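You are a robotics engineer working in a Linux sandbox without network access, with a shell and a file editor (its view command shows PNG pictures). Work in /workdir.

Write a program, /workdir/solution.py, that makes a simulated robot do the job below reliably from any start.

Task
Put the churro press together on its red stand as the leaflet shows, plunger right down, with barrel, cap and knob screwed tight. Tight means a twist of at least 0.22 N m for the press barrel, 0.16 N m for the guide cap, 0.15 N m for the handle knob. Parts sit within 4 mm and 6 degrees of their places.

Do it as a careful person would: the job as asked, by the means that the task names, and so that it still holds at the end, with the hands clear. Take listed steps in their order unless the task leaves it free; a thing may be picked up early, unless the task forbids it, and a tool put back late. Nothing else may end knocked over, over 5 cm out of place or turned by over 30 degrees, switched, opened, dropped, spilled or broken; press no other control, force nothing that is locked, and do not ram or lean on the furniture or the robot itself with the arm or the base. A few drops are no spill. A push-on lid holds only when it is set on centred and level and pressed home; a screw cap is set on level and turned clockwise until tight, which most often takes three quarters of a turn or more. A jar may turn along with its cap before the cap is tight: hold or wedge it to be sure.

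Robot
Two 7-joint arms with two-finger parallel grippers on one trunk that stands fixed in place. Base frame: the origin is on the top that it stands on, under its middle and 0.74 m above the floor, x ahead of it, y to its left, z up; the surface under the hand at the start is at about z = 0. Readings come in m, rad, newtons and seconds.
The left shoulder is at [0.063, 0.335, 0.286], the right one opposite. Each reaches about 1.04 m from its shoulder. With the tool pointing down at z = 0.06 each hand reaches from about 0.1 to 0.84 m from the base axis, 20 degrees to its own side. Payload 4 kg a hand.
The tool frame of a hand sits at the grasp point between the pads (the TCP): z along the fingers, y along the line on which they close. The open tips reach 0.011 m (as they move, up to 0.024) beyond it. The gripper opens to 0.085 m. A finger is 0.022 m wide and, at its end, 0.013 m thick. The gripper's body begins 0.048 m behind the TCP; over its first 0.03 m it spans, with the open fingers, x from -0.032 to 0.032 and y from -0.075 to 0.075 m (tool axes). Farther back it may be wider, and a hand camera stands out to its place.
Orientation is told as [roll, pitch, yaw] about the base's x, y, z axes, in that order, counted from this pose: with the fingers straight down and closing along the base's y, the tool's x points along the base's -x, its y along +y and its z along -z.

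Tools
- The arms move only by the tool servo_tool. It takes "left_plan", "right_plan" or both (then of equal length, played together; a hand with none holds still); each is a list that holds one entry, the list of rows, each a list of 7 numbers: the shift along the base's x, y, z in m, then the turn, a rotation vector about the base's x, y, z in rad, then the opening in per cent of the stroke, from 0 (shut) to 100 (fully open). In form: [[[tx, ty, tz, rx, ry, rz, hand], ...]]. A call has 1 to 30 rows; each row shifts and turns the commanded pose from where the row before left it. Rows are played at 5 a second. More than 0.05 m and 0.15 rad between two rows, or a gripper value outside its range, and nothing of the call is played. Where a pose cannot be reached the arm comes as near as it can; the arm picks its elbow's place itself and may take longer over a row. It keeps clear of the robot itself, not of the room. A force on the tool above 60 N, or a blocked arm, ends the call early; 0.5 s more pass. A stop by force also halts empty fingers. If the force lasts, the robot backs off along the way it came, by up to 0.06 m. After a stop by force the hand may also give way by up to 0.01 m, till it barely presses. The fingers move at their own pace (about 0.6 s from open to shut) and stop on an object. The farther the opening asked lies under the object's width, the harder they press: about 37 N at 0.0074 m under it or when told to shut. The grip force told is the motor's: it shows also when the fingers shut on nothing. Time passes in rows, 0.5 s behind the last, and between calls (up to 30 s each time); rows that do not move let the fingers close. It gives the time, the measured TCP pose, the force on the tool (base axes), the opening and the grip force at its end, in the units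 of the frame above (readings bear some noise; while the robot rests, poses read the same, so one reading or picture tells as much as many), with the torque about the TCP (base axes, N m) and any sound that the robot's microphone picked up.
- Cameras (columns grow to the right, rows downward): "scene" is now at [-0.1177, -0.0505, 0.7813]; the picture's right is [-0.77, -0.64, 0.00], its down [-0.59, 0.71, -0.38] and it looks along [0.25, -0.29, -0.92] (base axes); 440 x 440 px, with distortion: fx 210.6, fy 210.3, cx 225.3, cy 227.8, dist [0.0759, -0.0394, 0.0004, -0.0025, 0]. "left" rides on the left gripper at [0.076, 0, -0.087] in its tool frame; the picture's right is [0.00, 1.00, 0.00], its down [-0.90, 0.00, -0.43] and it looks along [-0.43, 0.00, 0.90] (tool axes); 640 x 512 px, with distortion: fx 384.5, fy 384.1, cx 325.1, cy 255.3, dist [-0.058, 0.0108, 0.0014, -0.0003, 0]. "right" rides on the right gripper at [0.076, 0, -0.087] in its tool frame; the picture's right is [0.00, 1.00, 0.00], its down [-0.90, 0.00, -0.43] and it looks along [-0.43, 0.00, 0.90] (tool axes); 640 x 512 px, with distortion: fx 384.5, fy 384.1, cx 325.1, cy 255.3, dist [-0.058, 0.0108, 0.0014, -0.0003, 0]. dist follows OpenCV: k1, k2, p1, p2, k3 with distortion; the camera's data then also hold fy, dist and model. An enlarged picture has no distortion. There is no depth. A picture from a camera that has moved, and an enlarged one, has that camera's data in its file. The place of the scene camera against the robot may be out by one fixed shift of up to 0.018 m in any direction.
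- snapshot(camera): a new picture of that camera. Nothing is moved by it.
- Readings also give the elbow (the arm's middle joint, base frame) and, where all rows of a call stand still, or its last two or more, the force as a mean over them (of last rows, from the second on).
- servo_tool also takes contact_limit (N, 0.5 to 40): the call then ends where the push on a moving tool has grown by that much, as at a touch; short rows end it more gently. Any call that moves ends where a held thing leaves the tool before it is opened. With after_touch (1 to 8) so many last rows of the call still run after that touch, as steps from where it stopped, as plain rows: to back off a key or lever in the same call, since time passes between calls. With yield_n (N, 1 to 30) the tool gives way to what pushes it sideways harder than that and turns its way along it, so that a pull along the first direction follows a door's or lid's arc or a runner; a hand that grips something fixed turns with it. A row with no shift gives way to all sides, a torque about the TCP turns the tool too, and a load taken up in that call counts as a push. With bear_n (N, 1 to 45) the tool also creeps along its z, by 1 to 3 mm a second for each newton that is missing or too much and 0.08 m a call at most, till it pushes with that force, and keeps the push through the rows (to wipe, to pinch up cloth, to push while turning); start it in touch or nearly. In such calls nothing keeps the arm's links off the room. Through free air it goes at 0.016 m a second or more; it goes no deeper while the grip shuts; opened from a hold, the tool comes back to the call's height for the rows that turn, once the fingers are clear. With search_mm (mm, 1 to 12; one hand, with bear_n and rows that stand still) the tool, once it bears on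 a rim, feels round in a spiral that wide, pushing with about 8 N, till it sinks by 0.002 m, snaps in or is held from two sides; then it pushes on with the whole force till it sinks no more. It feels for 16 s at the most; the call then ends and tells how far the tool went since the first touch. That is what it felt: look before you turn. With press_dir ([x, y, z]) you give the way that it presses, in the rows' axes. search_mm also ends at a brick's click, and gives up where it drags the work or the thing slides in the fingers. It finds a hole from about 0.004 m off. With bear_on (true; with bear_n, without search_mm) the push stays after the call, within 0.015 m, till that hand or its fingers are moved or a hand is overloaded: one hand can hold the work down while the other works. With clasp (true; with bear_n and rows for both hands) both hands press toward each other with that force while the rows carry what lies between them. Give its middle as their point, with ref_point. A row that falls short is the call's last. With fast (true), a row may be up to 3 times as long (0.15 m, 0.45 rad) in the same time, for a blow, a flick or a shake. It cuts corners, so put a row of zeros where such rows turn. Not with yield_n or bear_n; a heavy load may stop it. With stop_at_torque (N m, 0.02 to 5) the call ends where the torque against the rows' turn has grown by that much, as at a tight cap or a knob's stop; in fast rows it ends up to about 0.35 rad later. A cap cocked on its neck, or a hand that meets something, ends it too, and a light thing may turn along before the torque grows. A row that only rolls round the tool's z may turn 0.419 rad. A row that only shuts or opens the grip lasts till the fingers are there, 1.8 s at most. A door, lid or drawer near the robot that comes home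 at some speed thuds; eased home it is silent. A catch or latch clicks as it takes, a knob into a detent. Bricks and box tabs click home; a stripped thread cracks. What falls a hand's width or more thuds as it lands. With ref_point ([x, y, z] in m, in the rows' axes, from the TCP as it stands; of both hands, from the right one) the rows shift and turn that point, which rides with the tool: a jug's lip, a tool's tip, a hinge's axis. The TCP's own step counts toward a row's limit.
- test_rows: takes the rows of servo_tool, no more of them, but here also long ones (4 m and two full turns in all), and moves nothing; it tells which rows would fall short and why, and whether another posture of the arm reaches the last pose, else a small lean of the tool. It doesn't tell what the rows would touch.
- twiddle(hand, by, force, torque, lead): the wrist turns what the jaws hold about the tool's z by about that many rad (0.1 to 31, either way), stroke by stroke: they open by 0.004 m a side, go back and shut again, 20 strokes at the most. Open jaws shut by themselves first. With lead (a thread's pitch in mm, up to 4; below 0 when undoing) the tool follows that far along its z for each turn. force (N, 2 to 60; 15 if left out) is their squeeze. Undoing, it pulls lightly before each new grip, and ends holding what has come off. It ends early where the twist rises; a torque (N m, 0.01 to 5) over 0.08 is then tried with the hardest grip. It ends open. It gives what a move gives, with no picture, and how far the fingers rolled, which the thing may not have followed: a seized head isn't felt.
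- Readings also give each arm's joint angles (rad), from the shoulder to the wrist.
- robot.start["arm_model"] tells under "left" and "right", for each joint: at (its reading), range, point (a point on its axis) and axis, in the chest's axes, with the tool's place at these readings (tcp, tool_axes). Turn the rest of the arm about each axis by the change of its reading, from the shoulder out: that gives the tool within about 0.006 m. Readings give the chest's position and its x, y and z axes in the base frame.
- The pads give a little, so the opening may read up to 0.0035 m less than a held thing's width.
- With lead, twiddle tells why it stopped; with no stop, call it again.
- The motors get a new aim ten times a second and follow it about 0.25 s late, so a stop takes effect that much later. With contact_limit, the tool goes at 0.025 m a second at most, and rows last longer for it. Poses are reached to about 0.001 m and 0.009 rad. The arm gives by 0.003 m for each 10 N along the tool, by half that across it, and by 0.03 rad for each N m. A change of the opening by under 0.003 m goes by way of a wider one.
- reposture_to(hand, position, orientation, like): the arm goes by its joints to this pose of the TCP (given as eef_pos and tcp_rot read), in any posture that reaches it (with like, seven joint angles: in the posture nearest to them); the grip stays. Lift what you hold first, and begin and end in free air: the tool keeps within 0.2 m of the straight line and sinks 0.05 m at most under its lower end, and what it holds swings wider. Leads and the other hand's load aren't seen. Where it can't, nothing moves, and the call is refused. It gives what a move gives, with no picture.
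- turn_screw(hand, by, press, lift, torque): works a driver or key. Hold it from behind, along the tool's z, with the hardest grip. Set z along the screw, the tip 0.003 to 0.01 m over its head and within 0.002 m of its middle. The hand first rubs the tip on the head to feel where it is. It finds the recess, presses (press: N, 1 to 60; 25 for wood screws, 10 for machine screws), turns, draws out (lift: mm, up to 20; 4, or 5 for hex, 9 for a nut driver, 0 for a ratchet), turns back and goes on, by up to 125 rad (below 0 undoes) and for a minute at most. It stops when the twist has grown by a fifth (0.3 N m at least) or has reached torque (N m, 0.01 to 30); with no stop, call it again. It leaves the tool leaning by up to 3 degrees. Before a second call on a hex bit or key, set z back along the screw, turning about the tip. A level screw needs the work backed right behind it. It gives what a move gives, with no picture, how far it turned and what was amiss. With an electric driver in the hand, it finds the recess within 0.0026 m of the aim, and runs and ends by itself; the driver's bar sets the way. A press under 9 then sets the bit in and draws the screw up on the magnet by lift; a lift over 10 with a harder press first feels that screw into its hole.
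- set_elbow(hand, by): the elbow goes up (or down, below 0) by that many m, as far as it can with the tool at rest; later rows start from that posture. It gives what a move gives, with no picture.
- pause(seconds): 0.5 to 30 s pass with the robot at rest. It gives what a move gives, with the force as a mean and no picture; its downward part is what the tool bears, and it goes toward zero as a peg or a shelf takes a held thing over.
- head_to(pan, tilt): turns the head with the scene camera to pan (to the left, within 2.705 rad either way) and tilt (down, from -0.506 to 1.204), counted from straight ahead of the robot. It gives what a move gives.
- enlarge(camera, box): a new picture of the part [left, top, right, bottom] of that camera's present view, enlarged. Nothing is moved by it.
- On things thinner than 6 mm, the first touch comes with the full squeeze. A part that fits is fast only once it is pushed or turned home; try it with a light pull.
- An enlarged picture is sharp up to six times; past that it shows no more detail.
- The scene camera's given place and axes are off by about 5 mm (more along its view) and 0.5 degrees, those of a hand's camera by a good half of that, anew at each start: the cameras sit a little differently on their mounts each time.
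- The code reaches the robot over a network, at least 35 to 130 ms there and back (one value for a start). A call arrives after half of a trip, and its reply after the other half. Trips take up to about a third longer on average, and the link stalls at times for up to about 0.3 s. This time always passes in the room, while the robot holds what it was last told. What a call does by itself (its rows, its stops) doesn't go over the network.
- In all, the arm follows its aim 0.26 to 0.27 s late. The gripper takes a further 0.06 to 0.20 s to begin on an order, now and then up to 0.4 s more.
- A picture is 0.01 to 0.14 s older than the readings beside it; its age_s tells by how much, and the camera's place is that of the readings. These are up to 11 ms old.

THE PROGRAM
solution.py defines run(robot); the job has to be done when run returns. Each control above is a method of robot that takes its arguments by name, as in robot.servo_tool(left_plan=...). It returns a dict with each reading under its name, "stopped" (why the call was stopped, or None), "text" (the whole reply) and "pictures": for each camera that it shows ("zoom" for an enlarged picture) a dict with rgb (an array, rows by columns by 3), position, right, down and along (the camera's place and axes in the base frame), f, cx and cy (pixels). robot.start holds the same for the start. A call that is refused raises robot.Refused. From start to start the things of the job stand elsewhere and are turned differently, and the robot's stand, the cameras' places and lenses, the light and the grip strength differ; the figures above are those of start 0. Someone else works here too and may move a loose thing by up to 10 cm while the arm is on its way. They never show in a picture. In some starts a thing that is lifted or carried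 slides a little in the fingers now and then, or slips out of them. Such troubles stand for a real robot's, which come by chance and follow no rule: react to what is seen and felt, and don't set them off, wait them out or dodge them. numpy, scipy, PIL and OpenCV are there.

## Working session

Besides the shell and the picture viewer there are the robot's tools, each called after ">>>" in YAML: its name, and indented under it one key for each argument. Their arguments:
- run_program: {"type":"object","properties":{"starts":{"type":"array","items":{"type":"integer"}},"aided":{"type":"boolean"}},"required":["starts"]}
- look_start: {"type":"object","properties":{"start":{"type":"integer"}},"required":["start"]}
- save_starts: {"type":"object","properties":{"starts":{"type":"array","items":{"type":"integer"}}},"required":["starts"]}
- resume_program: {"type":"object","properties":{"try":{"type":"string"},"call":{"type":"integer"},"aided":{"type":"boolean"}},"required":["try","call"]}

Start 0 reads:
time_s: 0.0
left_eef_pos: [0.5433, -0.0148, 0.3236]
left_tcp_rot: [0.0, 0.0, 0.0]
left_ft_force: [-0.4, -0.6, -0.3]
left_ft_torque: [0.01, 0.0, 0.02]
left_width: 0.0853
left_gripper_force: 0.1
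left_joint angles: [0.555, 0.74, -0.178, 0.726, 0.12, 1.682, 2.468]
left_elbow: [0.3035, 0.1872, 0.596]
right_eef_pos: [0.1695, -0.6626, 0.341]
right_tcp_rot: [0.0, 0.0, 0.0]
right_ft_force: [-0.1, 0.5, -1.1]
right_ft_torque: [-0.03, 0.0, -0.01]
right_width: 0.0849
right_gripper_force: 0.0
right_joint angles: [-0.976, 0.093, 0.314, 1.656, -0.028, 1.398, -1.848]
right_elbow: [0.0784, -0.3661, 0.7053]
chest position: [-0.0001, 0.0002, 0.2858]
chest axes: [[1.0, 0.0, 0.0], [0.0, 1.0, 0.0], [0.0, 0.0, 1.0]]
head pan, tilt: [-0.874, 1.178]
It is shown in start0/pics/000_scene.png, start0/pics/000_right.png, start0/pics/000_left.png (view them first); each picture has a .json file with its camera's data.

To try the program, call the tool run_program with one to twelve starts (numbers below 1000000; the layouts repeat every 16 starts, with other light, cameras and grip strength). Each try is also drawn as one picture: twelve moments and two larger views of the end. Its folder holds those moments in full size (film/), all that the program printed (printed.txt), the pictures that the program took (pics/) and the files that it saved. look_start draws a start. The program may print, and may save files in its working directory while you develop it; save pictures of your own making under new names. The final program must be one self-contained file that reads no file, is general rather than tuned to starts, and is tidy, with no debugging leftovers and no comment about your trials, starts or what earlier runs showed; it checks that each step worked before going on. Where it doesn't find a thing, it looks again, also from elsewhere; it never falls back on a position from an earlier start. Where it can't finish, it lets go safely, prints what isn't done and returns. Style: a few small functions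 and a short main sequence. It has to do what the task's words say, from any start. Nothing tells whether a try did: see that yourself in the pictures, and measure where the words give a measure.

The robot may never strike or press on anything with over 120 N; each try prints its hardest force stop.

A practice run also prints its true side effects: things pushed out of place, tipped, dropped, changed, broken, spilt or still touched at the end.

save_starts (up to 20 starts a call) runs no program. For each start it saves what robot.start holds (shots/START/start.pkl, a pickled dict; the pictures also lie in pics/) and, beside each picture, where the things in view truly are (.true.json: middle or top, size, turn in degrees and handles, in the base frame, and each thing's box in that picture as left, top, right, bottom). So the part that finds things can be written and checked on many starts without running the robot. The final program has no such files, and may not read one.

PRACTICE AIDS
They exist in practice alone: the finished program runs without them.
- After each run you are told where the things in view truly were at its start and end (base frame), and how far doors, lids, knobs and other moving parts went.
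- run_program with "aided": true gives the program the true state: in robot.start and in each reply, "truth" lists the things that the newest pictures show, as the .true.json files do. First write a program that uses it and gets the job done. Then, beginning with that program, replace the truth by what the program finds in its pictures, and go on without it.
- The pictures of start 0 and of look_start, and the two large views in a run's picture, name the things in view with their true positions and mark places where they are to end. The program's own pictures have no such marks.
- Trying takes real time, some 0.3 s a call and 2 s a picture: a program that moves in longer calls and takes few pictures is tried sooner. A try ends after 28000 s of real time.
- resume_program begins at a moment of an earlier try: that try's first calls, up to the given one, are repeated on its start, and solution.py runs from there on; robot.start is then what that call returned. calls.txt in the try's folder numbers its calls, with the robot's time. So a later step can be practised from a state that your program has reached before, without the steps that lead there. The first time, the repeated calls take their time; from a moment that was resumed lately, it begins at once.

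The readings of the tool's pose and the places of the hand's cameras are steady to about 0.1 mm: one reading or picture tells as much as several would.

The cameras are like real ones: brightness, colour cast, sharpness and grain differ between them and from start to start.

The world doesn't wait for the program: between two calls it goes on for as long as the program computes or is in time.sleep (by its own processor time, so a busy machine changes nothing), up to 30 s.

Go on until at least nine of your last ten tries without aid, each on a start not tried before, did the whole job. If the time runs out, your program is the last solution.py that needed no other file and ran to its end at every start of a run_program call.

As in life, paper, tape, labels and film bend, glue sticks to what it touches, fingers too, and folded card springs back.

```bash
cd /workdir; ls -laR . | head -50; for f in start0/pics/*.json; do echo $f; cat $f; echo; done; nproc; free -g; python3 -c "import cv2, numpy, scipy; print(cv2.__version__, numpy.__version__, scipy.__version__)"; python3 --version
```

```text
.:
total 16
drwxr-xr-x  4 agent agent 4096 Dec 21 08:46 .
drwxr-xr-x 22 root  root  4096 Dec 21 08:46 ..
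drwxr-xr-x  2 agent agent 4096 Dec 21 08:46 pics
drwxr-xr-x  3 agent agent 4096 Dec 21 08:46 start0

./pics:
total 8
drwxr-xr-x 2 agent agent 4096 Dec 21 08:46 .
drwxr-xr-x 4 agent agent 4096 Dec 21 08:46 ..

./start0:
total 12
drwxr-xr-x 3 agent agent 4096 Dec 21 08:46 .
drwxr-xr-x 4 agent agent 4096 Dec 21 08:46 ..
drwxr-xr-x 2 agent agent 4096 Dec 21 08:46 pics

./start0/pics:
total 1060
drwxr-xr-x 2 agent agent   4096 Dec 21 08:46 .
drwxr-xr-x 3 agent agent   4096 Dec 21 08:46 ..
-rw-r--r-- 1 agent agent    275 Jan  1  1970 000_left.json
-rw-r--r-- 1 agent agent 388473 Jan  1  1970 000_left.png
-rw-r--r-- 1 agent agent    272 Jan  1  1970 000_right.json
-rw-r--r-- 1 agent agent 373022 Jan  1  1970 000_right.png
-rw-r--r-- 1 agent agent    279 Jan  1  1970 000_scene.json
-rw-r--r-- 1 agent agent 295596 Jan  1  1970 000_scene.png
start0/pics/000_left.json
{"position": [0.4669, -0.0147, 0.4096], "right": [-0.0001, 1.0, 0.0008], "down": [0.9021, -0.0003, 0.4317], "along": [0.4317, 0.0008, -0.9021], "f": 384.5, "cx": 325.1, "cy": 255.3, "fy": 384.1, "dist": [-0.058, 0.0108, 0.0014, -0.0003, 0], "model": "radial", "age_s": 0.045}
start0/pics/000_right.json
{"position": [0.0932, -0.6622, 0.426], "right": [0.0003, 1.0, 0.0015], "down": [0.9021, -0.001, 0.4315], "along": [0.4315, 0.0013, -0.9021], "f": 384.5, "cx": 325.1, "cy": 255.3, "fy": 384.1, "dist": [-0.058, 0.0108, 0.0014, -0.0003, 0], "model": "radial", "age_s": 0.044}
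start0/pics/000_scene.json
{"position": [-0.1177, -0.0505, 0.7813], "right": [-0.7668, -0.6419, 0.0], "down": [-0.593, 0.7083, -0.3831], "along": [0.2459, -0.2937, -0.9237], "f": 210.6, "cx": 225.3, "cy": 227.8, "fy": 210.3, "dist": [0.0759, -0.0394, 0.0004, -0.0025, 0], "model": "radial", "age_s": 0.039}
2
               total        used        free      shared  buff/cache   available
Mem:               3           0           3           0           0           3
Swap:              0           0           0
4.12.0 2.3.5 1.16.1
Python 3.13.15
```

View /workdir/start0/pics/000_scene.png

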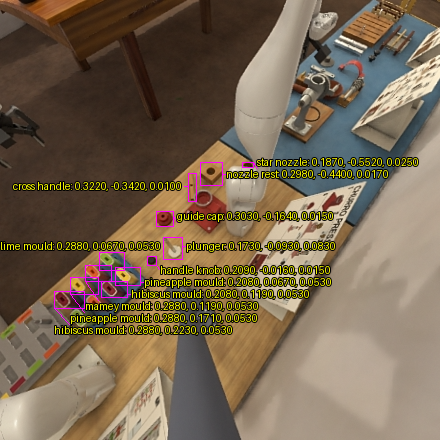

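View /workdir/start0/pics/000_right.png

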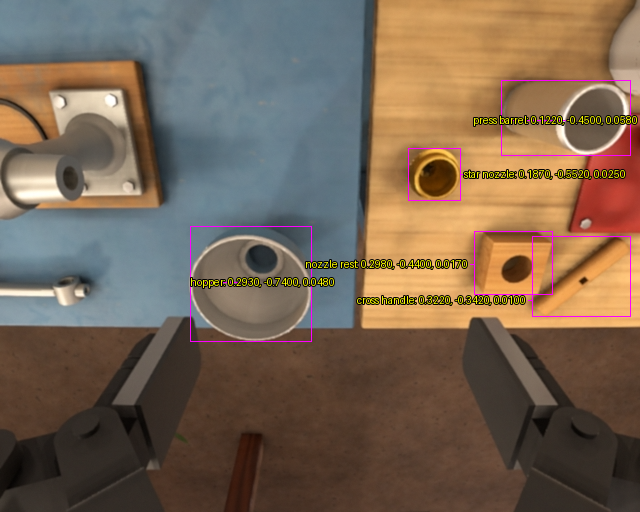

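View /workdir/start0/pics/000_left.png

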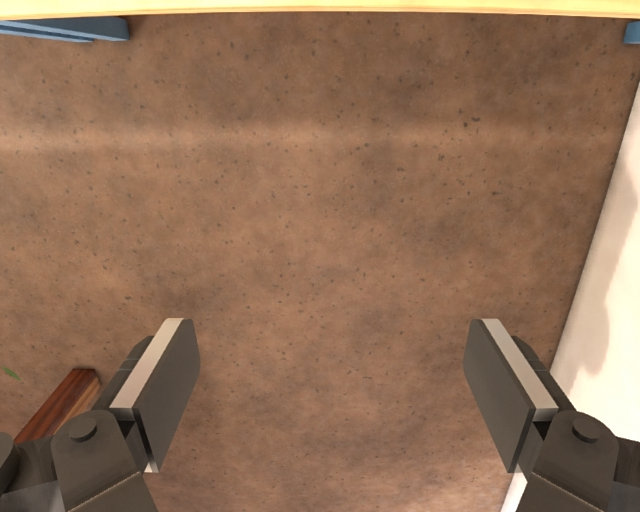

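>>> save_starts:
  starts: [0,1,2,3,4,5,6,7,8,9,10,11,12,13,14,15]

```text
shots/0: start.pkl, pics/000_scene.true.json, pics/000_right.true.json, pics/000_left.true.json
shots/1: start.pkl, pics/000_scene.true.json, pics/000_right.true.json, pics/000_left.true.json
shots/2: start.pkl, pics/000_scene.true.json, pics/000_right.true.json, pics/000_left.true.json
shots/3: start.pkl, pics/000_scene.true.json, pics/000_right.true.json, pics/000_left.true.json
shots/4: start.pkl, pics/000_scene.true.json, pics/000_right.true.json, pics/000_left.true.json
shots/5: start.pkl, pics/000_scene.true.json, pics/000_right.true.json, pics/000_left.true.json
shots/6: start.pkl, pics/000_scene.true.json, pics/000_right.true.json, pics/000_left.true.json
shots/7: start.pkl, pics/000_scene.true.json, pics/000_right.true.json, pics/000_left.true.json
shots/8: start.pkl, pics/000_scene.true.json, pics/000_right.true.json, pics/000_left.true.json
shots/9: start.pkl, pics/000_scene.true.json, pics/000_right.true.json, pics/000_left.true.json
shots/10: start.pkl, pics/000_scene.true.json, pics/000_right.true.json, pics/000_left.true.json
shots/11: start.pkl, pics/000_scene.true.json, pics/000_right.true.json, pics/000_left.true.json
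shots/12: start.pkl, pics/000_scene.true.json, pics/000_right.true.json, pics/000_left.true.json
shots/13: start.pkl, pics/000_scene.true.json, pics/000_right.true.json, pics/000_left.true.json
shots/14: start.pkl, pics/000_scene.true.json, pics/000_right.true.json, pics/000_left.true.json
shots/15: start.pkl, pics/000_scene.true.json, pics/000_right.true.json, pics/000_left.true.json
```

>>> look_start:
  start: 1

```text
time_s: 0.0
left_eef_pos: [0.37, -0.0672, 0.3879]
left_tcp_rot: [0.0, 0.0, 0.0]
left_ft_force: [-0.2, -0.4, 0.3]
left_ft_torque: [0.0, -0.04, -0.01]
left_width: 0.0854
left_gripper_force: 0.0
left_joint angles: [0.934, 0.473, 0.056, 0.981, -0.024, 1.689, 2.253]
left_elbow: [0.1771, 0.1807, 0.6601]
right_eef_pos: [0.4146, -0.4704, 0.3633]
right_tcp_rot: [0.0, 0.0, 0.0]
right_ft_force: [-0.2, 1.0, 0.3]
right_ft_torque: [-0.02, 0.0, -0.02]
right_width: 0.0854
right_gripper_force: 0.0
right_joint angles: [0.375, 0.209, 0.955, 1.522, -0.171, 1.499, -2.56]
right_elbow: [0.1492, -0.303, 0.6949]
chest position: [-0.0001, -0.0, 0.2857]
chest axes: [[1.0, -0.0002, 0.0], [0.0002, 1.0, 0.0], [0.0, 0.0, 1.0]]
head pan, tilt: [-1.091, 1.11]
pictures: runs/002_start1/pics/000_scene.png, runs/002_start1/pics/000_right.png, runs/002_start1/pics/000_left.png
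```

```bash
cd /workdir; ls shots/0 shots/0/pics; cat shots/0/pics/000_scene.true.json; echo; cat shots/0/pics/000_right.true.json; python3 -c "
import pickle
d=pickle.load(open('shots/0/start.pkl','rb'))
for k,v in d.items():
    if k=='pictures':
        for c,p in v.items(): print(c,{a:(b if a!='rgb' else b.shape) for a,b in p.items()})
    else: print(k,v)
"
```

```text
shots/0:
pics
start.pkl

shots/0/pics:
000_left.json
000_left.png
000_left.true.json
000_right.json
000_right.png
000_right.true.json
000_scene.json
000_scene.png
000_scene.true.json
{"time_s": 0.0, "things": [{"name": "star nozzle", "centre": [0.187, -0.552, 0.025], "size": [0.053, 0.053, 0.049], "yaw": -80.0, "tilt": 0, "foot_top_z": [0.0, 0.049], "box": [242, 162, 253, 167]}, {"name": "plunger", "centre": [0.173, -0.093, 0.083], "size": [0.047, 0.047, 0.165], "yaw": -79.0, "tilt": 0, "foot_top_z": [0.0, 0.165], "box": [163, 237, 182, 259]}, {"name": "cross handle", "centre": [0.322, -0.342, 0.01], "size": [0.13, 0.022, 0.019], "yaw": 139.0, "tilt": 0, "foot_top_z": [0.0, 0.019], "box": [188, 173, 196, 201]}, {"name": "press barrel", "centre": [0.122, -0.45, 0.058], "size": [0.054, 0.054, 0.115], "yaw": 87.0, "tilt": 0, "foot_top_z": [0.0, 0.115]}, {"name": "guide cap", "centre": [0.303, -0.164, 0.015], "size": [0.063, 0.063, 0.029], "yaw": 110.0, "tilt": 0, "foot_top_z": [0.0, 0.029], "box": [156, 211, 173, 226]}, {"name": "handle knob", "centre": [0.209, -0.016, 0.015], "size": [0.03, 0.03, 0.029], "yaw": -11.0, "tilt": 0, "foot_top_z": [0.0, 0.029], "box": [147, 256, 156, 265]}, {"name": "hopper", "centre": [0.293, -0.74, 0.048], "size": [0.121, 0.121, 0.095], "yaw": 90.0, "tilt": 0, "foot_top_z": [0.0, 0.095]}, {"name": "lime mould", "centre": [0.288, 0.067, 0.053], "size": [0.024, 0.052, 0.095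], "yaw": 90.0, "tilt": 0, "foot_top_z": [0.005, 0.1], "box": [99, 252, 124, 270]}, {"name": "mamey mould", "centre": [0.288, 0.119, 0.053], "size": [0.024, 0.052, 0.095], "yaw": 90.0, "tilt": 0, "foot_top_z": [0.005, 0.1], "box": [85, 265, 111, 281]}, {"name": "pineapple mould", "centre": [0.288, 0.171, 0.053], "size": [0.024, 0.052, 0.095], "yaw": 90.0, "tilt": 0, "foot_top_z": [0.005, 0.1], "box": [70, 277, 98, 294]}, {"name": "nozzle rest", "centre": [0.298, -0.44, 0.017], "size": [0.068, 0.068, 0.034], "yaw": 90.0, "tilt": 0, "foot_top_z": [0.0, 0.034], "box": [200, 162, 222, 185]}, {"name": "pineapple mould", "centre": [0.208, 0.067, 0.053], "size": [0.024, 0.052, 0.095], "yaw": 90.0, "tilt": 0, "foot_top_z": [0.005, 0.1], "box": [115, 267, 140, 285]}, {"name": "hibiscus mould", "centre": [0.288, 0.223, 0.053], "size": [0.024, 0.052, 0.095], "yaw": 90.0, "tilt": 0, "foot_top_z": [0.005, 0.1], "box": [54, 291, 84, 308]}, {"name": "hibiscus mould", "centre": [0.208, 0.119, 0.053], "size": [0.024, 0.052, 0.095], "yaw": 90.0, "tilt": 0, "foot_top_z": [0.005, 0.1], "box": [101, 281, 127, 297]}]}
{"time_s": 0.0, "things": [{"name": "star nozzle", "centre": [0.187, -0.552, 0.025], "size": [0.053, 0.053, 0.049], "yaw": -80.0, "tilt": 0, "foot_top_z": [0.0, 0.049], "box": [408, 148, 460, 200]}, {"name": "plunger", "centre": [0.173, -0.093, 0.083], "size": [0.047, 0.047, 0.165], "yaw": -79.0, "tilt": 0, "foot_top_z": [0.0, 0.165]}, {"name": "cross handle", "centre": [0.322, -0.342, 0.01], "size": [0.13, 0.022, 0.019], "yaw": 139.0, "tilt": 0, "foot_top_z": [0.0, 0.019], "box": [532, 236, 630, 316]}, {"name": "press barrel", "centre": [0.122, -0.45, 0.058], "size": [0.054, 0.054, 0.115], "yaw": 87.0, "tilt": 0, "foot_top_z": [0.0, 0.115], "box": [501, 80, 630, 155]}, {"name":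 "guide cap", "centre": [0.303, -0.164, 0.015], "size": [0.063, 0.063, 0.029], "yaw": 110.0, "tilt": 0, "foot_top_z": [0.0, 0.029]}, {"name": "handle knob", "centre": [0.209, -0.016, 0.015], "size": [0.03, 0.03, 0.029], "yaw": -11.0, "tilt": 0, "foot_top_z": [0.0, 0.029]}, {"name": "hopper", "centre": [0.293, -0.74, 0.048], "size": [0.121, 0.121, 0.095], "yaw": 90.0, "tilt": 0, "foot_top_z": [0.0, 0.095], "box": [190, 226, 311, 341]}, {"name": "lime mould", "centre": [0.288, 0.067, 0.053], "size": [0.024, 0.052, 0.095], "yaw": 90.0, "tilt": 0, "foot_top_z": [0.005, 0.1]}, {"name": "mamey mould", "centre": [0.288, 0.119, 0.053], "size": [0.024, 0.052, 0.095], "yaw": 90.0, "tilt": 0, "foot_top_z": [0.005, 0.1]}, {"name": "pineapple mould", "centre": [0.288, 0.171, 0.053], "size": [0.024, 0.052, 0.095], "yaw": 90.0, "tilt": 0, "foot_top_z": [0.005, 0.1]}, {"name": "nozzle rest", "centre": [0.298, -0.44, 0.017], "size": [0.068, 0.068, 0.034], "yaw": 90.0, "tilt": 0, "foot_top_z": [0.0, 0.034], "box": [474, 231, 552, 294]}, {"name": "pineapple mould", "centre": [0.208, 0.067, 0.053], "size": [0.024, 0.052, 0.095], "yaw": 90.0, "tilt": 0, "foot_top_z": [0.005, 0.1]}, {"name": "hibiscus mould", "centre": [0.288, 0.223, 0.053], "size": [0.024, 0.052, 0.095], "yaw": 90.0, "tilt": 0, "foot_top_z": [0.005, 0.1]}, {"name": "hibiscus mould", "centre": [0.208, 0.119, 0.053], "size": [0.024, 0.052, 0.095], "yaw": 90.0, "tilt": 0, "foot_top_z": [0.005, 0.1]}]}stopped None
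text time_s: 0.0
left_eef_pos: [0.5433, -0.0148, 0.3236]
left_tcp_rot: [0.0, 0.0, 0.0]
left_ft_force: [-0.4, -0.6, -0.3]
left_ft_torque: [0.01, 0.0, 0.02]
left_width: 0.0853
left_gripper_force: 0.1
left_joint angles: [0.555, 0.74, -0.178, 0.726, 0.12, 1.682, 2.468]
left_elbow: [0.3035, 0.1872, 0.596]
right_eef_pos: [0.1695, -0.6626, 0.341]
right_tcp_rot: [0.0, 0.0, 0.0]
right_ft_force: [-0.1, 0.5, -1.1]
right_ft_torque: [-0.03, 0.0, -0.01]
right_width: 0.0849
right_gripper_force: 0.0
right_joint angles: [-0.976, 0.093, 0.314, 1.656, -0.028, 1.398, -1.848]
right_elbow: [0.0784, -0.3661, 0.7053]
chest position: [-0.0001, 0.0002, 0.2858]
chest axes: [[1.0, 0.0, 0.0], [0.0, 1.0, 0.0], [0.0, 0.0, 1.0]]
head pan, tilt: [-0.874, 1.178]
time_s 0.0
left_eef_pos [0.5433, -0.0148, 0.3236]
left_tcp_rot [0.0, 0.0, 0.0]
left_ft_force [-0.4, -0.6, -0.3]
left_ft_torque [0.01, 0.0, 0.02]
left_width 0.0853
left_gripper_force 0.1
left_joint angles [0.555, 0.74, -0.178, 0.726, 0.12, 1.682, 2.468]
left_elbow [0.3035, 0.1872, 0.596]
right_eef_pos [0.1695, -0.6626, 0.341]
right_tcp_rot [0.0, 0.0, 0.0]
right_ft_force [-0.1, 0.5, -1.1]
right_ft_torque [-0.03, 0.0, -0.01]
right_width 0.0849
right_gripper_force 0.0
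right_joint angles [-0.976, 0.093, 0.314, 1.656, -0.028, 1.398, -1.848]
right_elbow [0.0784, -0.3661, 0.7053]
chest position [-0.0001, 0.0002, 0.2858]
chest axes [[1.0, 0.0, 0.0], [0.0, 1.0, 0.0], [0.0, 0.0, 1.0]]
head pan, tilt [-0.874, 1.178]
scene {'position': array([-0.1177, -0.0505,  0.7813]), 'right': array([-0.7668, -0.6419,  0.    ]), 'down': array([-0.593 ,  0.7083, -0.3831]), 'along': array([ 0.2459, -0.2937, -0.9237]), 'f': 210.6, 'cx': 225.3, 'cy': 227.8, 'fy': 210.3, 'dist': array([ 0.0759, -0.0394,  0.0004, -0.0025,  0.    ]), 'model': 'radial', 'age_s': 0.039, 'rgb': (440, 440, 3)}
right {'position': array([ 0.0932, -0.6622,  0.426 ]), 'right': array([3.0e-04, 1.0e+00, 1.5e-03]), 'down': array([ 0.9021, -0.001 ,  0.4315]), 'along': array([ 0.4315,  0.0013, -0.9021]), 'f': 384.5, 'cx': 325.1, 'cy': 255.3, 'fy': 384.1, 'dist': array([-0.058 ,  0.0108,  0.0014, -0.0003,  0.    ]), 'model': 'radial', 'age_s': 0.044, 'rgb': (512, 640, 3)}
left {'position': array([ 0.4669, -0.0147,  0.4096]), 'right': array([-1.e-04,  1.e+00,  8.e-04]), 'down': array([ 9.021e-01, -3.000e-04,  4.317e-01]), 'along': array([ 4.317e-01,  8.000e-04, -9.021e-01]), 'f': 384.5, 'cx': 325.1, 'cy': 255.3, 'fy': 384.1, 'dist': array([-0.058 ,  0.0108,  0.0014, -0.0003,  0.    ]), 'model': 'radial', 'age_s': 0.045, 'rgb': (512, 640, 3)}
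arm_model {'left': {'at': [0.55519, 0.74019, -0.17837, 0.72571, 0.1206, 1.68232, 2.4672], 'range': [[-3.05433, 3.05433], [-2.19911, 2.19911], [-3.05433, 3.05433], [0.03491, 2.53073], [-3.05433, 3.05433], [-2.04204, 2.04204], [-3.05433, 3.05433]], 'point': [[0.06, 0.33, -0.1283], [0.0628, 0.3346, 0.0], [0.1868, 0.2652, 0.1554], [0.3033, 0.1855, 0.3115], [0.4612, 0.0514, 0.3355], [0.5433, -0.0145, 0.3474], [0.5432, -0.0147, 0.1799]], 'axis': [[0.0, 0.0, -1.0], [0.5271, 0.8498, 0.0], [0.5732, -0.3555, 0.7383], [0.6301, 0.7673, -0.1197], [0.7764, -0.6202, 0.1118], [0.6241, 0.7813, -0.0002], [0.0003, -0.0005, -1.0]], 'slides': [False, False, False, False, False, False, False], 'tcp': [0.5433, -0.0148, 0.0379], 'tool_axes': [[-1.0, -0.0004, -0.0003], [-0.0004, 1.0, -0.0005], [0.0003, -0.0005, -1.0]]}, 'right': {'at': [-0.97546, 0.09163, 0.31346, 1.65614, -0.02862, 1.39836, -1.84883], 'range': [[-3.05433, 3.05433], [-2.19911, 2.19911], [-3.05433, 3.05433], [0.03491, 2.53073], [-3.05433, 3.05433], [-2.04204, 2.04204], [-3.05433, 3.05433]], 'point': [[0.06, -0.33, -0.1283], [0.0555, -0.333, 0.0], [0.0611, -0.3525, 0.2095], [0.078, -0.3667, 0.4188], [0.1405, -0.5624, 0.3829], [0.1693, -0.6627, 0.3647], [0.1695, -0.6626, 0.1972]], 'axis': [[0.0, 0.0, 1.0], [0.828, 0.5607, 0.0], [-0.0513, 0.0758, -0.9958], [0.9598, 0.2792, -0.0282], [-0.2705, 0.9473, 0.1717], [0.9616, 0.2746, 0.0], [0.0, -0.0001, 1.0]], 'slides': [False, False, False, False, False, False, False], 'tcp': [0.1695, -0.6626, 0.0552], 'tool_axes': [[-1.0, -0.0001, 0.0], [-0.0001, 1.0, 0.0001], [0.0, 0.0001, -1.0]]}}
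```

View /workdir/runs/002_start1/pics/000_scene.png

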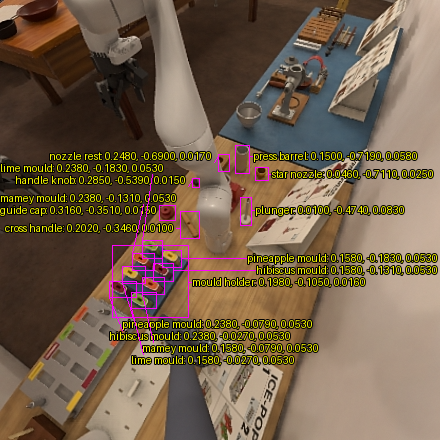

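```bash
cd /workdir; python3 -c "
import json,pickle,glob
import numpy as np
from PIL import Image
names=['star nozzle','plunger','cross handle','press barrel','guide cap','handle knob','nozzle rest']
for s in range(16):
    d=pickle.load(open(f'shots/{s}/start.pkl','rb'))
    T={}
    for f in glob.glob(f'shots/{s}/pics/*.true.json'):
        for t in json.load(open(f))['things']: T.setdefault(t['name'],t)
    print(s,'L',d['left_eef_pos'],'R',d['right_eef_pos'],d['head pan, tilt'],d['chest position'], d['pictures']['scene']['position'])
    for n,t in T.items():
        if 'mould' in n and 'holder' not in n: continue
        print('    ',n,t['centre'],t['size'],t['yaw'],t['tilt'],{k:v for k,v in t.items() if k not in('name','centre','size','yaw','tilt','box','foot_top_z')})
im=Image.new('RGB',(440*4,440*4))
for s in range(16):
    d=pickle.load(open(f'shots/{s}/start.pkl','rb'))
    im.paste(Image.fromarray(d['pictures']['scene']['rgb']),(440*(s%4),440*(s//4)))
im.save('/tmp/all_scene.png')
"
```

```text
0 L [0.5433, -0.0148, 0.3236] R [0.1695, -0.6626, 0.341] [-0.874, 1.178] [-0.0001, 0.0002, 0.2858] [-0.1177 -0.0505  0.7813]
     star nozzle [0.187, -0.552, 0.025] [0.053, 0.053, 0.049] -80.0 0 {}
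     plunger [0.173, -0.093, 0.083] [0.047, 0.047, 0.165] -79.0 0 {}
     cross handle [0.322, -0.342, 0.01] [0.13, 0.022, 0.019] 139.0 0 {}
     press barrel [0.122, -0.45, 0.058] [0.054, 0.054, 0.115] 87.0 0 {}
     guide cap [0.303, -0.164, 0.015] [0.063, 0.063, 0.029] 110.0 0 {}
     handle knob [0.209, -0.016, 0.015] [0.03, 0.03, 0.029] -11.0 0 {}
     hopper [0.293, -0.74, 0.048] [0.121, 0.121, 0.095] 90.0 0 {}
     nozzle rest [0.298, -0.44, 0.017] [0.068, 0.068, 0.034] 90.0 0 {}
1 L [0.37, -0.0672, 0.3879] R [0.4146, -0.4704, 0.3633] [-1.091, 1.11] [-0.0001, -0.0, 0.2857] [-0.1267 -0.0639  0.786 ]
     star nozzle [0.046, -0.711, 0.025] [0.053, 0.053, 0.049] -167.0 0 {}
     plunger [0.01, -0.474, 0.083] [0.047, 0.047, 0.165] -127.0 0 {}
     cross handle [0.202, -0.346, 0.01] [0.13, 0.022, 0.019] 149.0 0 {}
     press barrel [0.15, -0.719, 0.058] [0.054, 0.054, 0.115] -167.0 0 {}
     guide cap [0.316, -0.351, 0.015] [0.063, 0.063, 0.029] 2.0 0 {}
     handle knob [0.285, -0.539, 0.015] [0.03, 0.03, 0.029] 19.0 0 {}
     mould holder [0.198, -0.105, 0.016] [0.206, 0.16, 0.032] 90.0 0 {}
     nozzle rest [0.248, -0.69, 0.017] [0.068, 0.068, 0.034] 90.0 0 {}
2 L [0.4578, -0.0426, 0.388] R [0.4701, -0.5232, 0.3051] [-0.581, 1.098] [0.0, -0.0001, 0.2857] [-0.0989 -0.04    0.7869]
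     star nozzle [0.248, -0.553, 0.025] [0.053, 0.053, 0.049] -5.0 0 {}
     plunger [0.17, -0.119, 0.083] [0.047, 0.047, 0.165] -136.0 0 {}
     cross handle [0.339, -0.274, 0.01] [0.13, 0.022, 0.019] -59.0 0 {}
     guide cap [0.295, -0.128, 0.015] [0.063, 0.063, 0.029] 80.0 0 {}
     handle knob [0.055, -0.149, 0.015] [0.03, 0.03, 0.029] 161.0 0 {}
     nozzle rest [0.298, -0.44, 0.017] [0.068, 0.068, 0.034] 90.0 0 {}
     hopper [0.293, -0.74, 0.048] [0.121, 0.121, 0.095] 90.0 0 {}
3 L [0.4508, -0.0902, 0.2787] R [0.062, -0.6765, 0.3806] [-1.127, 0.949] [0.0, -0.0001, 0.2858] [-0.1235 -0.077   0.7986]
     star nozzle [0.221, -0.768, 0.025] [0.053, 0.053, 0.049] -19.0 0 {}
     plunger [0.023, -0.462, 0.083] [0.047, 0.047, 0.165] 166.0 0 {}
     cross handle [0.283, -0.436, 0.01] [0.13, 0.022, 0.019] -61.0 0 {}
     press barrel [0.016, -0.642, 0.058] [0.054, 0.054, 0.115] 72.0 0 {}
     guide cap [0.156, -0.329, 0.015] [0.063, 0.063, 0.029] -11.0 0 {}
     handle knob [0.187, -0.436, 0.015] [0.03, 0.03, 0.029] -46.0 0 {}
     mould holder [0.198, -0.105, 0.016] [0.206, 0.16, 0.032] 90.0 0 {}
     leaflet [-0.168, -0.565, 0.133] [0.42, 0.193, 0.265] 95.0 0 {}
4 L [0.4582, -0.036, 0.3883] R [0.0648, -0.8016, 0.2847] [-0.97, 1.096] [-0.0001, 0.0, 0.2857] [-0.1187 -0.0604  0.7869]
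     star nozzle [0.139, -0.703, 0.025] [0.053, 0.053, 0.049] -50.0 0 {}
     plunger [0.024, -0.439, 0.083] [0.047, 0.047, 0.165] -18.0 0 {}
     cross handle [0.285, -0.548, 0.01] [0.13, 0.022, 0.019] -91.0 0 {}
     press barrel [0.036, -0.735, 0.058] [0.054, 0.054, 0.115] 175.0 0 {}
     guide cap [0.234, -0.375, 0.015] [0.063, 0.063, 0.029] 93.0 0 {}
     nozzle rest [0.248, -0.69, 0.017] [0.068, 0.068, 0.034] 90.0 0 {}
     hopper [0.243, -0.99, 0.048] [0.121, 0.121, 0.095] 90.0 0 {}
     leaflet [-0.182, -0.487, 0.133] [0.42, 0.193, 0.265] 100.0 0 {}
5 L [0.5388, -0.0706, 0.2901] R [0.0619, -0.6764, 0.3779] [-1.103, 0.869] [-0.0002, -0.0001, 0.2858] [-0.119  -0.0814  0.8058]
     star nozzle [0.223, -0.779, 0.025] [0.053, 0.053, 0.049] 51.0 0 {}
     plunger [-0.015, -0.563, 0.083] [0.047, 0.047, 0.165] -65.0 0 {}
     cross handle [0.266, -0.446, 0.01] [0.13, 0.022, 0.019] -108.0 0 {}
     press barrel [0.0, -0.719, 0.058] [0.054, 0.054, 0.115] -93.0 0 {}
     guide cap [0.274, -0.298, 0.015] [0.063, 0.063, 0.029] -58.0 0 {}
     handle knob [0.137, -0.434, 0.015] [0.03, 0.03, 0.029] 54.0 0 {}
     leaflet [-0.206, -0.601, 0.133] [0.42, 0.193, 0.265] 93.0 0 {}
     nozzle rest [0.248, -0.69, 0.017] [0.068, 0.068, 0.034] 90.0 0 {}
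     mould holder [0.198, -0.105, 0.016] [0.206, 0.16, 0.032] 90.0 0 {}
6 L [0.4584, -0.0339, 0.388] R [0.4043, -0.5665, 0.335] [-0.836, 1.037] [0.0001, -0.0, 0.2858] [-0.1075 -0.0581  0.7916]
     star nozzle [0.281, -0.48, 0.026] [0.053, 0.053, 0.049] -32.0 8 {}
     plunger [0.078, -0.151, 0.083] [0.047, 0.047, 0.165] 73.0 0 {}
     cross handle [0.354, -0.405, 0.01] [0.13, 0.022, 0.019] -85.0 0 {}
     press barrel [0.176, -0.425, 0.058] [0.054, 0.054, 0.115] -162.0 0 {}
     guide cap [0.321, -0.199, 0.015] [0.063, 0.063, 0.029] 157.0 0 {}
     handle knob [0.223, -0.16, 0.015] [0.03, 0.03, 0.029] 178.0 0 {}
     hopper [0.293, -0.74, 0.048] [0.121, 0.121, 0.095] 90.0 0 {}
     nozzle rest [0.279, -0.427, 0.017] [0.068, 0.068, 0.034] 107.0 0 {}
7 L [0.5431, -0.0209, 0.3196] R [0.4151, -0.6361, 0.2876] [-0.546, 1.201] [-0.0002, -0.0001, 0.2859] [-0.1056 -0.0331  0.7799]
     star nozzle [0.179, -0.159, 0.025] [0.053, 0.053, 0.049] 98.0 0 {}
     plunger [0.064, -0.225, 0.083] [0.047, 0.047, 0.165] -61.0 0 {}
     cross handle [0.313, -0.236, 0.01] [0.13, 0.022, 0.019] 79.0 0 {}
     press barrel [0.181, -0.391, 0.058] [0.054, 0.054, 0.115] 90.0 0 {}
     guide cap [0.3, -0.107, 0.015] [0.063, 0.063, 0.029] 140.0 0 {}
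     handle knob [0.091, -0.149, 0.015] [0.03, 0.03, 0.029] -157.0 0 {}
     hopper [0.293, -0.69, 0.048] [0.121, 0.121, 0.095] 90.0 0 {}
     nozzle rest [0.298, -0.39, 0.017] [0.068, 0.068, 0.034] 90.0 0 {}
8 L [0.4519, -0.0855, 0.3118] R [0.3756, -0.5456, 0.3418] [-0.634, 1.157] [-0.0002, 0.0001, 0.2859] [-0.1054 -0.0401  0.7828]
     star nozzle [0.051, -0.233, 0.025] [0.053, 0.053, 0.049] 135.0 0 {}
     plunger [0.116, -0.112, 0.083] [0.047, 0.047, 0.165] -20.0 0 {}
     cross handle [0.344, -0.31, 0.01] [0.13, 0.022, 0.019] 65.0 0 {}
     press barrel [0.188, -0.481, 0.058] [0.054, 0.054, 0.115] 155.0 0 {}
     guide cap [0.298, -0.1, 0.015] [0.063, 0.063, 0.029] -178.0 0 {}
     handle knob [0.217, -0.13, 0.015] [0.03, 0.03, 0.029] -138.0 0 {}
     nozzle rest [0.298, -0.44, 0.017] [0.068, 0.068, 0.034] 90.0 0 {}
     hopper [0.293, -0.74, 0.048] [0.121, 0.121, 0.095] 90.0 0 {}
     mould holder [0.248, 0.145, 0.016] [0.206, 0.16, 0.032] 90.0 0 {}
9 L [0.4509, -0.0903, 0.2866] R [0.062, -0.6761, 0.3203] [-1.119, 1.07] [-0.0001, 0.0001, 0.2857] [-0.127  -0.068   0.7891]
     star nozzle [0.098, -0.636, 0.025] [0.053, 0.053, 0.049] 85.0 0 {}
     plunger [0.167, -0.326, 0.083] [0.047, 0.047, 0.165] -69.0 0 {}
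     cross handle [0.288, -0.609, 0.01] [0.13, 0.022, 0.019] 13.0 0 {}
     press barrel [0.12, -0.734, 0.058] [0.054, 0.054, 0.115] 157.0 0 {}
     guide cap [0.283, -0.448, 0.015] [0.063, 0.063, 0.029] -38.0 0 {}
     handle knob [0.124, -0.396, 0.015] [0.03, 0.03, 0.029] -101.0 0 {}
     nozzle rest [0.248, -0.69, 0.017] [0.068, 0.068, 0.034] 90.0 0 {}
     mould holder [0.198, -0.105, 0.016] [0.206, 0.16, 0.032] 90.0 0 {}
     leaflet [-0.143, -0.468, 0.133] [0.42, 0.193, 0.265] 102.0 0 {}
10 L [0.4529, -0.0806, 0.3419] R [0.4505, -0.4935, 0.2829] [-0.642, 1.04] [0.0, -0.0001, 0.2858] [-0.0976 -0.0467  0.7912]
     star nozzle [0.338, -0.323, 0.025] [0.053, 0.053, 0.049] -159.0 0 {}
     plunger [0.052, -0.217, 0.083] [0.047, 0.047, 0.165] -37.0 0 {}
     cross handle [0.277, -0.035, 0.01] [0.13, 0.022, 0.019] 9.0 0 {}
     guide cap [0.338, -0.18, 0.015] [0.063, 0.063, 0.029] 46.0 0 {}
     handle knob [0.236, -0.103, 0.015] [0.03, 0.03, 0.029] 86.0 0 {}
     nozzle rest [0.298, -0.44, 0.017] [0.068, 0.068, 0.034] 90.0 0 {}
     hopper [0.293, -0.74, 0.048] [0.121, 0.121, 0.095] 90.0 0 {}
     mould holder [0.248, 0.145, 0.016] [0.206, 0.16, 0.032] 90.0 0 {}
11 L [0.5411, -0.0486, 0.293] R [0.4134, -0.6289, 0.2896] [-1.072, 0.979] [-0.0002, -0.0001, 0.2859] [-0.1204 -0.0728  0.7961]
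     star nozzle [0.267, -0.798, 0.025] [0.053, 0.053, 0.049] 87.0 0 {}
     plunger [-0.01, -0.41, 0.083] [0.047, 0.047, 0.165] 52.0 0 {}
     cross handle [0.313, -0.532, 0.01] [0.13, 0.022, 0.019] 85.0 0 {}
     press barrel [0.049, -0.689, 0.058] [0.054, 0.054, 0.115] 35.0 0 {}
     guide cap [0.21, -0.289, 0.015] [0.063, 0.063, 0.029] -166.0 0 {}
     handle knob [0.257, -0.479, 0.015] [0.03, 0.03, 0.029] 27.0 0 {}
     nozzle rest [0.248, -0.69, 0.017] [0.068, 0.068, 0.034] 90.0 0 {}
     mould holder [0.198, -0.105, 0.016] [0.206, 0.16, 0.032] 90.0 0 {}
12 L [0.4566, -0.0529, 0.388] R [0.3534, -0.5463, 0.3618] [-0.876, 1.049] [-0.0002, -0.0, 0.2858] [-0.1105 -0.0593  0.7905]
     star nozzle [0.149, -0.723, 0.025] [0.053, 0.053, 0.049] 166.0 0 {}
     plunger [0.008, -0.508, 0.083] [0.047, 0.047, 0.165] 168.0 0 {}
     cross handle [0.331, -0.574, 0.01] [0.13, 0.022, 0.019] -103.0 0 {}
     press barrel [0.026, -0.653, 0.058] [0.054, 0.054, 0.115] -148.0 0 {}
     guide cap [0.266, -0.357, 0.015] [0.063, 0.063, 0.029] 43.0 0 {}
     nozzle rest [0.248, -0.69, 0.017] [0.068, 0.068, 0.034] 90.0 0 {}
13 L [0.4544, -0.0701, 0.388] R [0.0619, -0.6762, 0.3451] [-0.997, 1.061] [0.0002, -0.0001, 0.2858] [-0.1186 -0.064   0.7896]
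     star nozzle [0.247, -0.804, 0.025] [0.053, 0.053, 0.049] -58.0 0 {}
     plunger [0.046, -0.426, 0.083] [0.047, 0.047, 0.165] -45.0 0 {}
     cross handle [0.262, -0.301, 0.01] [0.13, 0.022, 0.019] 56.0 0 {}
     press barrel [0.045, -0.668, 0.058] [0.054, 0.054, 0.115] 68.0 0 {}
     guide cap [0.284, -0.578, 0.015] [0.063, 0.063, 0.029] 99.0 0 {}
     handle knob [0.229, -0.412, 0.015] [0.03, 0.03, 0.029] 58.0 0 {}
     leaflet [-0.139, -0.531, 0.133] [0.42, 0.193, 0.265] 100.0 0 {}
     nozzle rest [0.248, -0.69, 0.017] [0.068, 0.068, 0.034] 90.0 0 {}
14 L [0.4573, -0.0476, 0.3879] R [0.4617, -0.5153, 0.3453] [-0.935, 1.026] [0.0, -0.0001, 0.2857] [-0.1131 -0.0637  0.7923]
     star nozzle [0.069, -0.229, 0.025] [0.053, 0.053, 0.049] 107.0 0 {}
     plunger [0.083, -0.099, 0.083] [0.047, 0.047, 0.165] 18.0 0 {}
     cross handle [0.354, -0.312, 0.01] [0.13, 0.022, 0.019] 106.0 0 {}
     press barrel [0.103, -0.496, 0.058] [0.054, 0.054, 0.115] 124.0 0 {}
     guide cap [0.306, -0.178, 0.015] [0.063, 0.063, 0.029] -85.0 0 {}
     handle knob [0.218, -0.144, 0.015] [0.03, 0.03, 0.029] -166.0 0 {}
     nozzle rest [0.298, -0.44, 0.017] [0.068, 0.068, 0.034] 90.0 0 {}
     hopper [0.293, -0.74, 0.048] [0.121, 0.121, 0.095] 90.0 0 {}
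15 L [0.3695, -0.0712, 0.3426] R [0.4603, -0.4774, 0.3328] [-0.766, 1.044] [0.0, 0.0002, 0.2861] [-0.104  -0.0539  0.791 ]
     star nozzle [0.316, -0.53, 0.025] [0.053, 0.053, 0.049] -118.0 0 {}
     plunger [0.066, -0.13, 0.083] [0.047, 0.047, 0.165] -135.0 0 {}
     cross handle [0.296, -0.085, 0.01] [0.13, 0.022, 0.019] -7.0 0 {}
     press barrel [0.2, -0.458, 0.058] [0.054, 0.054, 0.115] -110.0 0 {}
     guide cap [0.335, -0.159, 0.015] [0.063, 0.063, 0.029] -1.0 0 {}
     handle knob [0.259, -0.147, 0.015] [0.03, 0.03, 0.029] -38.0 0 {}
     nozzle rest [0.298, -0.44, 0.017] [0.068, 0.068, 0.034] 90.0 0 {}
     mould holder [0.248, 0.145, 0.016] [0.206, 0.16, 0.032] 90.0 0 {}
     hopper [0.293, -0.74, 0.048] [0.121, 0.121, 0.095] 90.0 0 {}
```

View /tmp/all_scene.png

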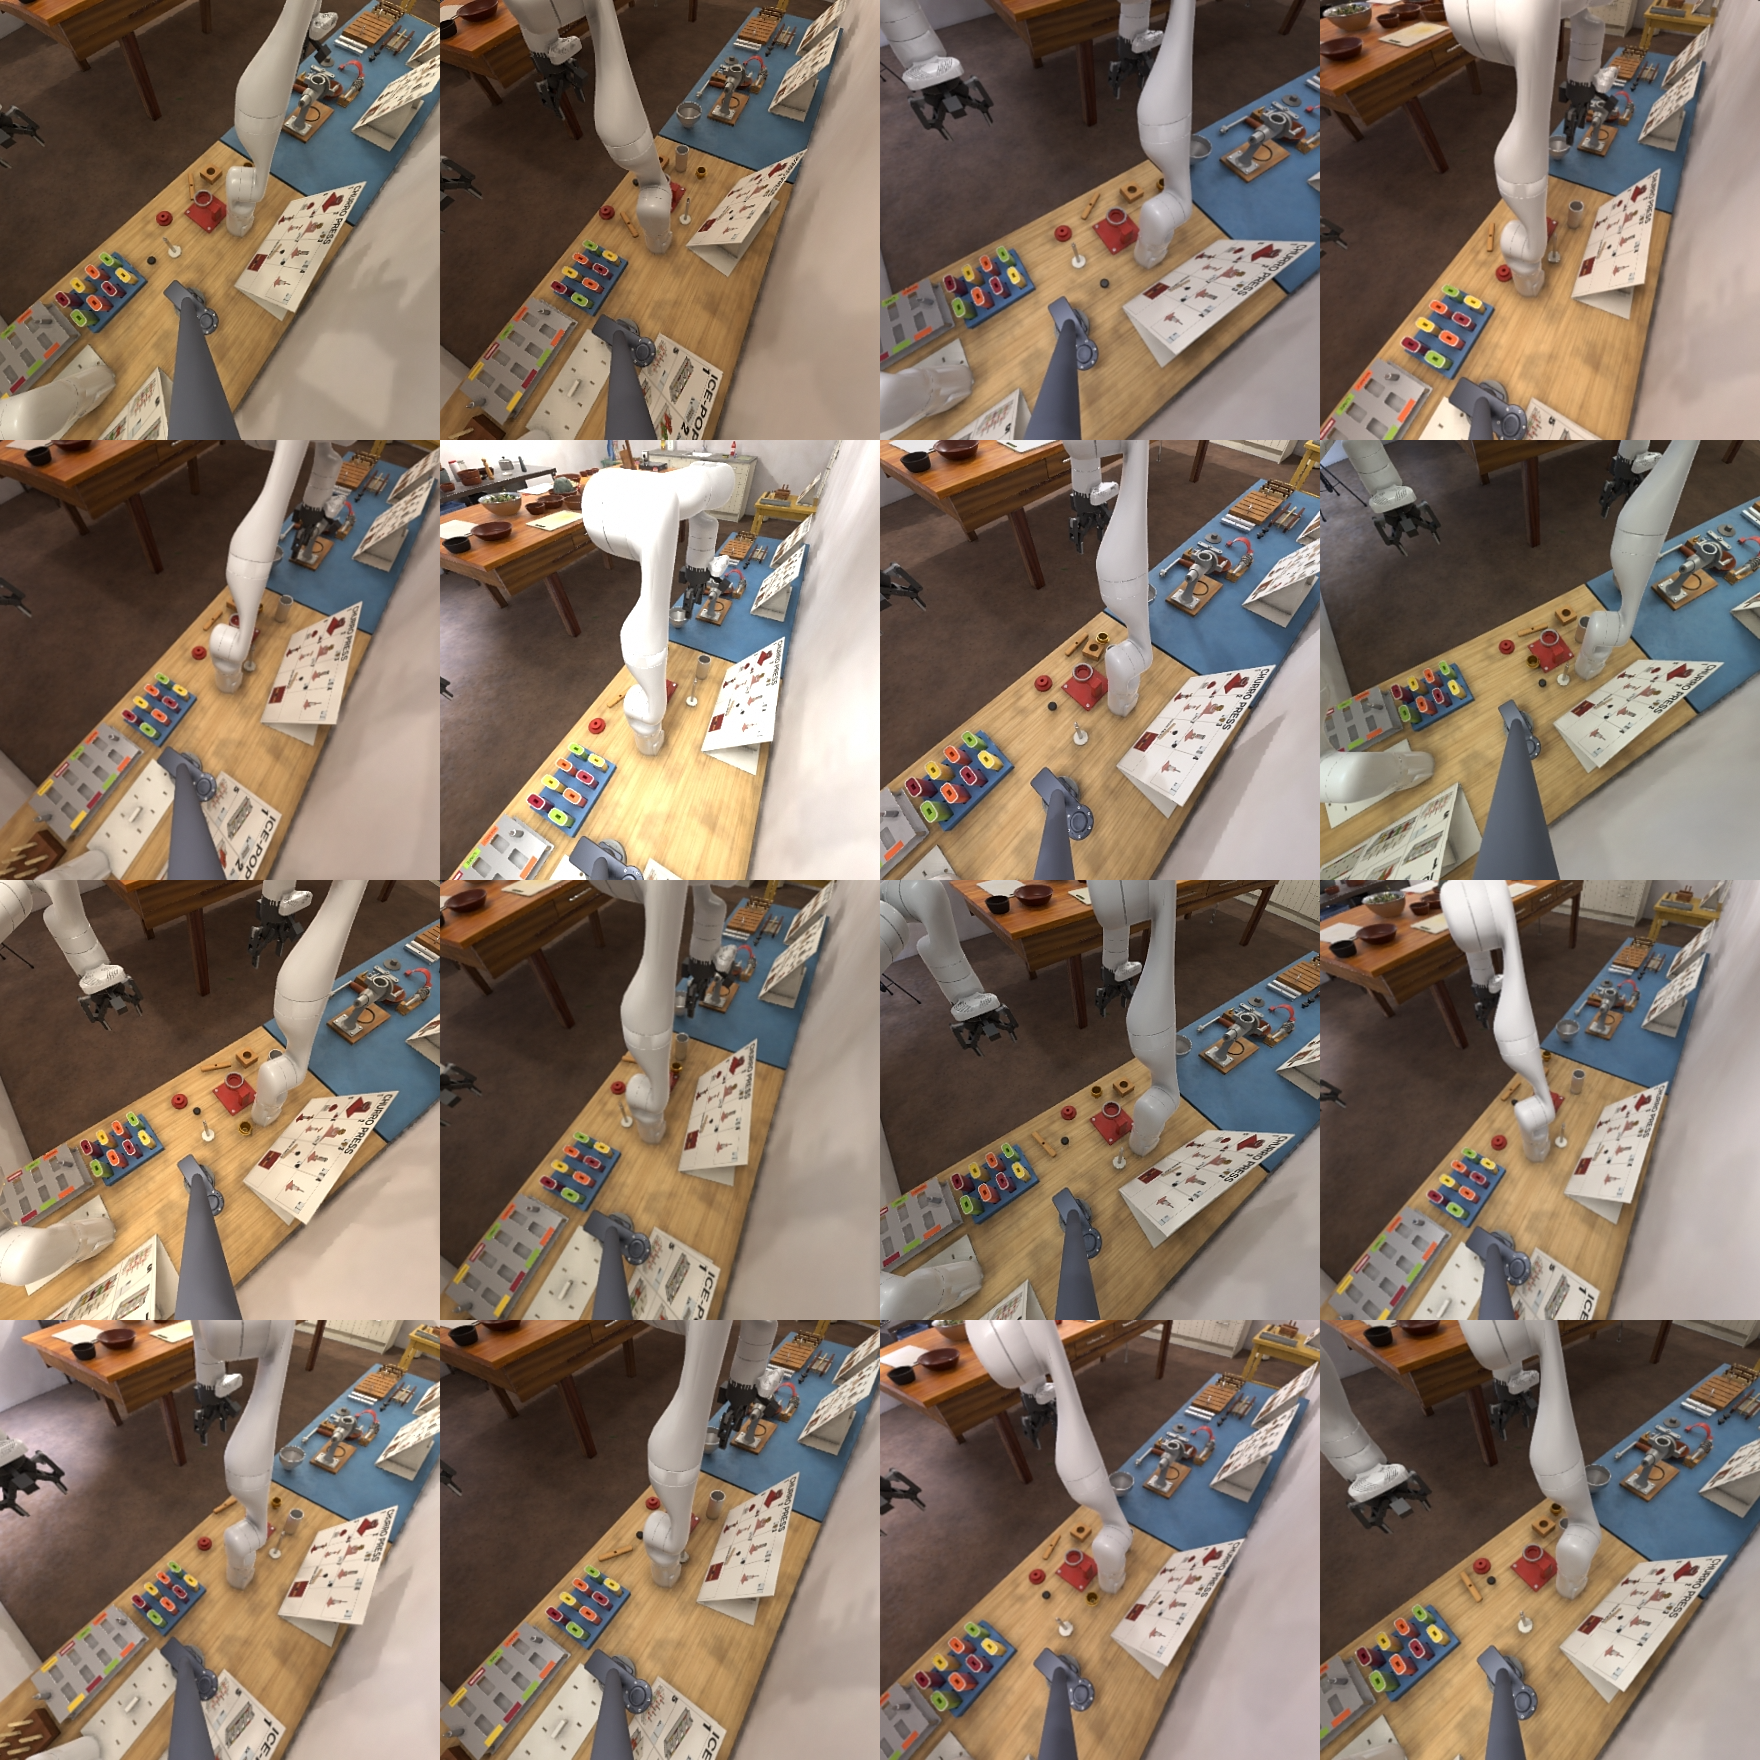

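```bash
cd /workdir; cat > solution.py <<'EOF'
import numpy as np
from PIL import Image
def run(robot):
    r = robot.head_to(pan=-1.9, tilt=1.1)
    print(r['text'])
    r = robot.snapshot(camera='scene')
    print(r['text'])
    r = robot.head_to(pan=-0.581, tilt=1.098)
    for box in ([240,235,440,375],[240,270,340,370],[290,240,390,340],[340,235,440,335],[200,190,280,270],[170,210,250,290],[230,160,300,230]):
        r = robot.enlarge(camera='scene', box=box)
        print(r['text'], {k:(v if k!='rgb' else v.shape) for k,v in r['pictures']['zoom'].items()})
EOF
```

```text
(no output)
```

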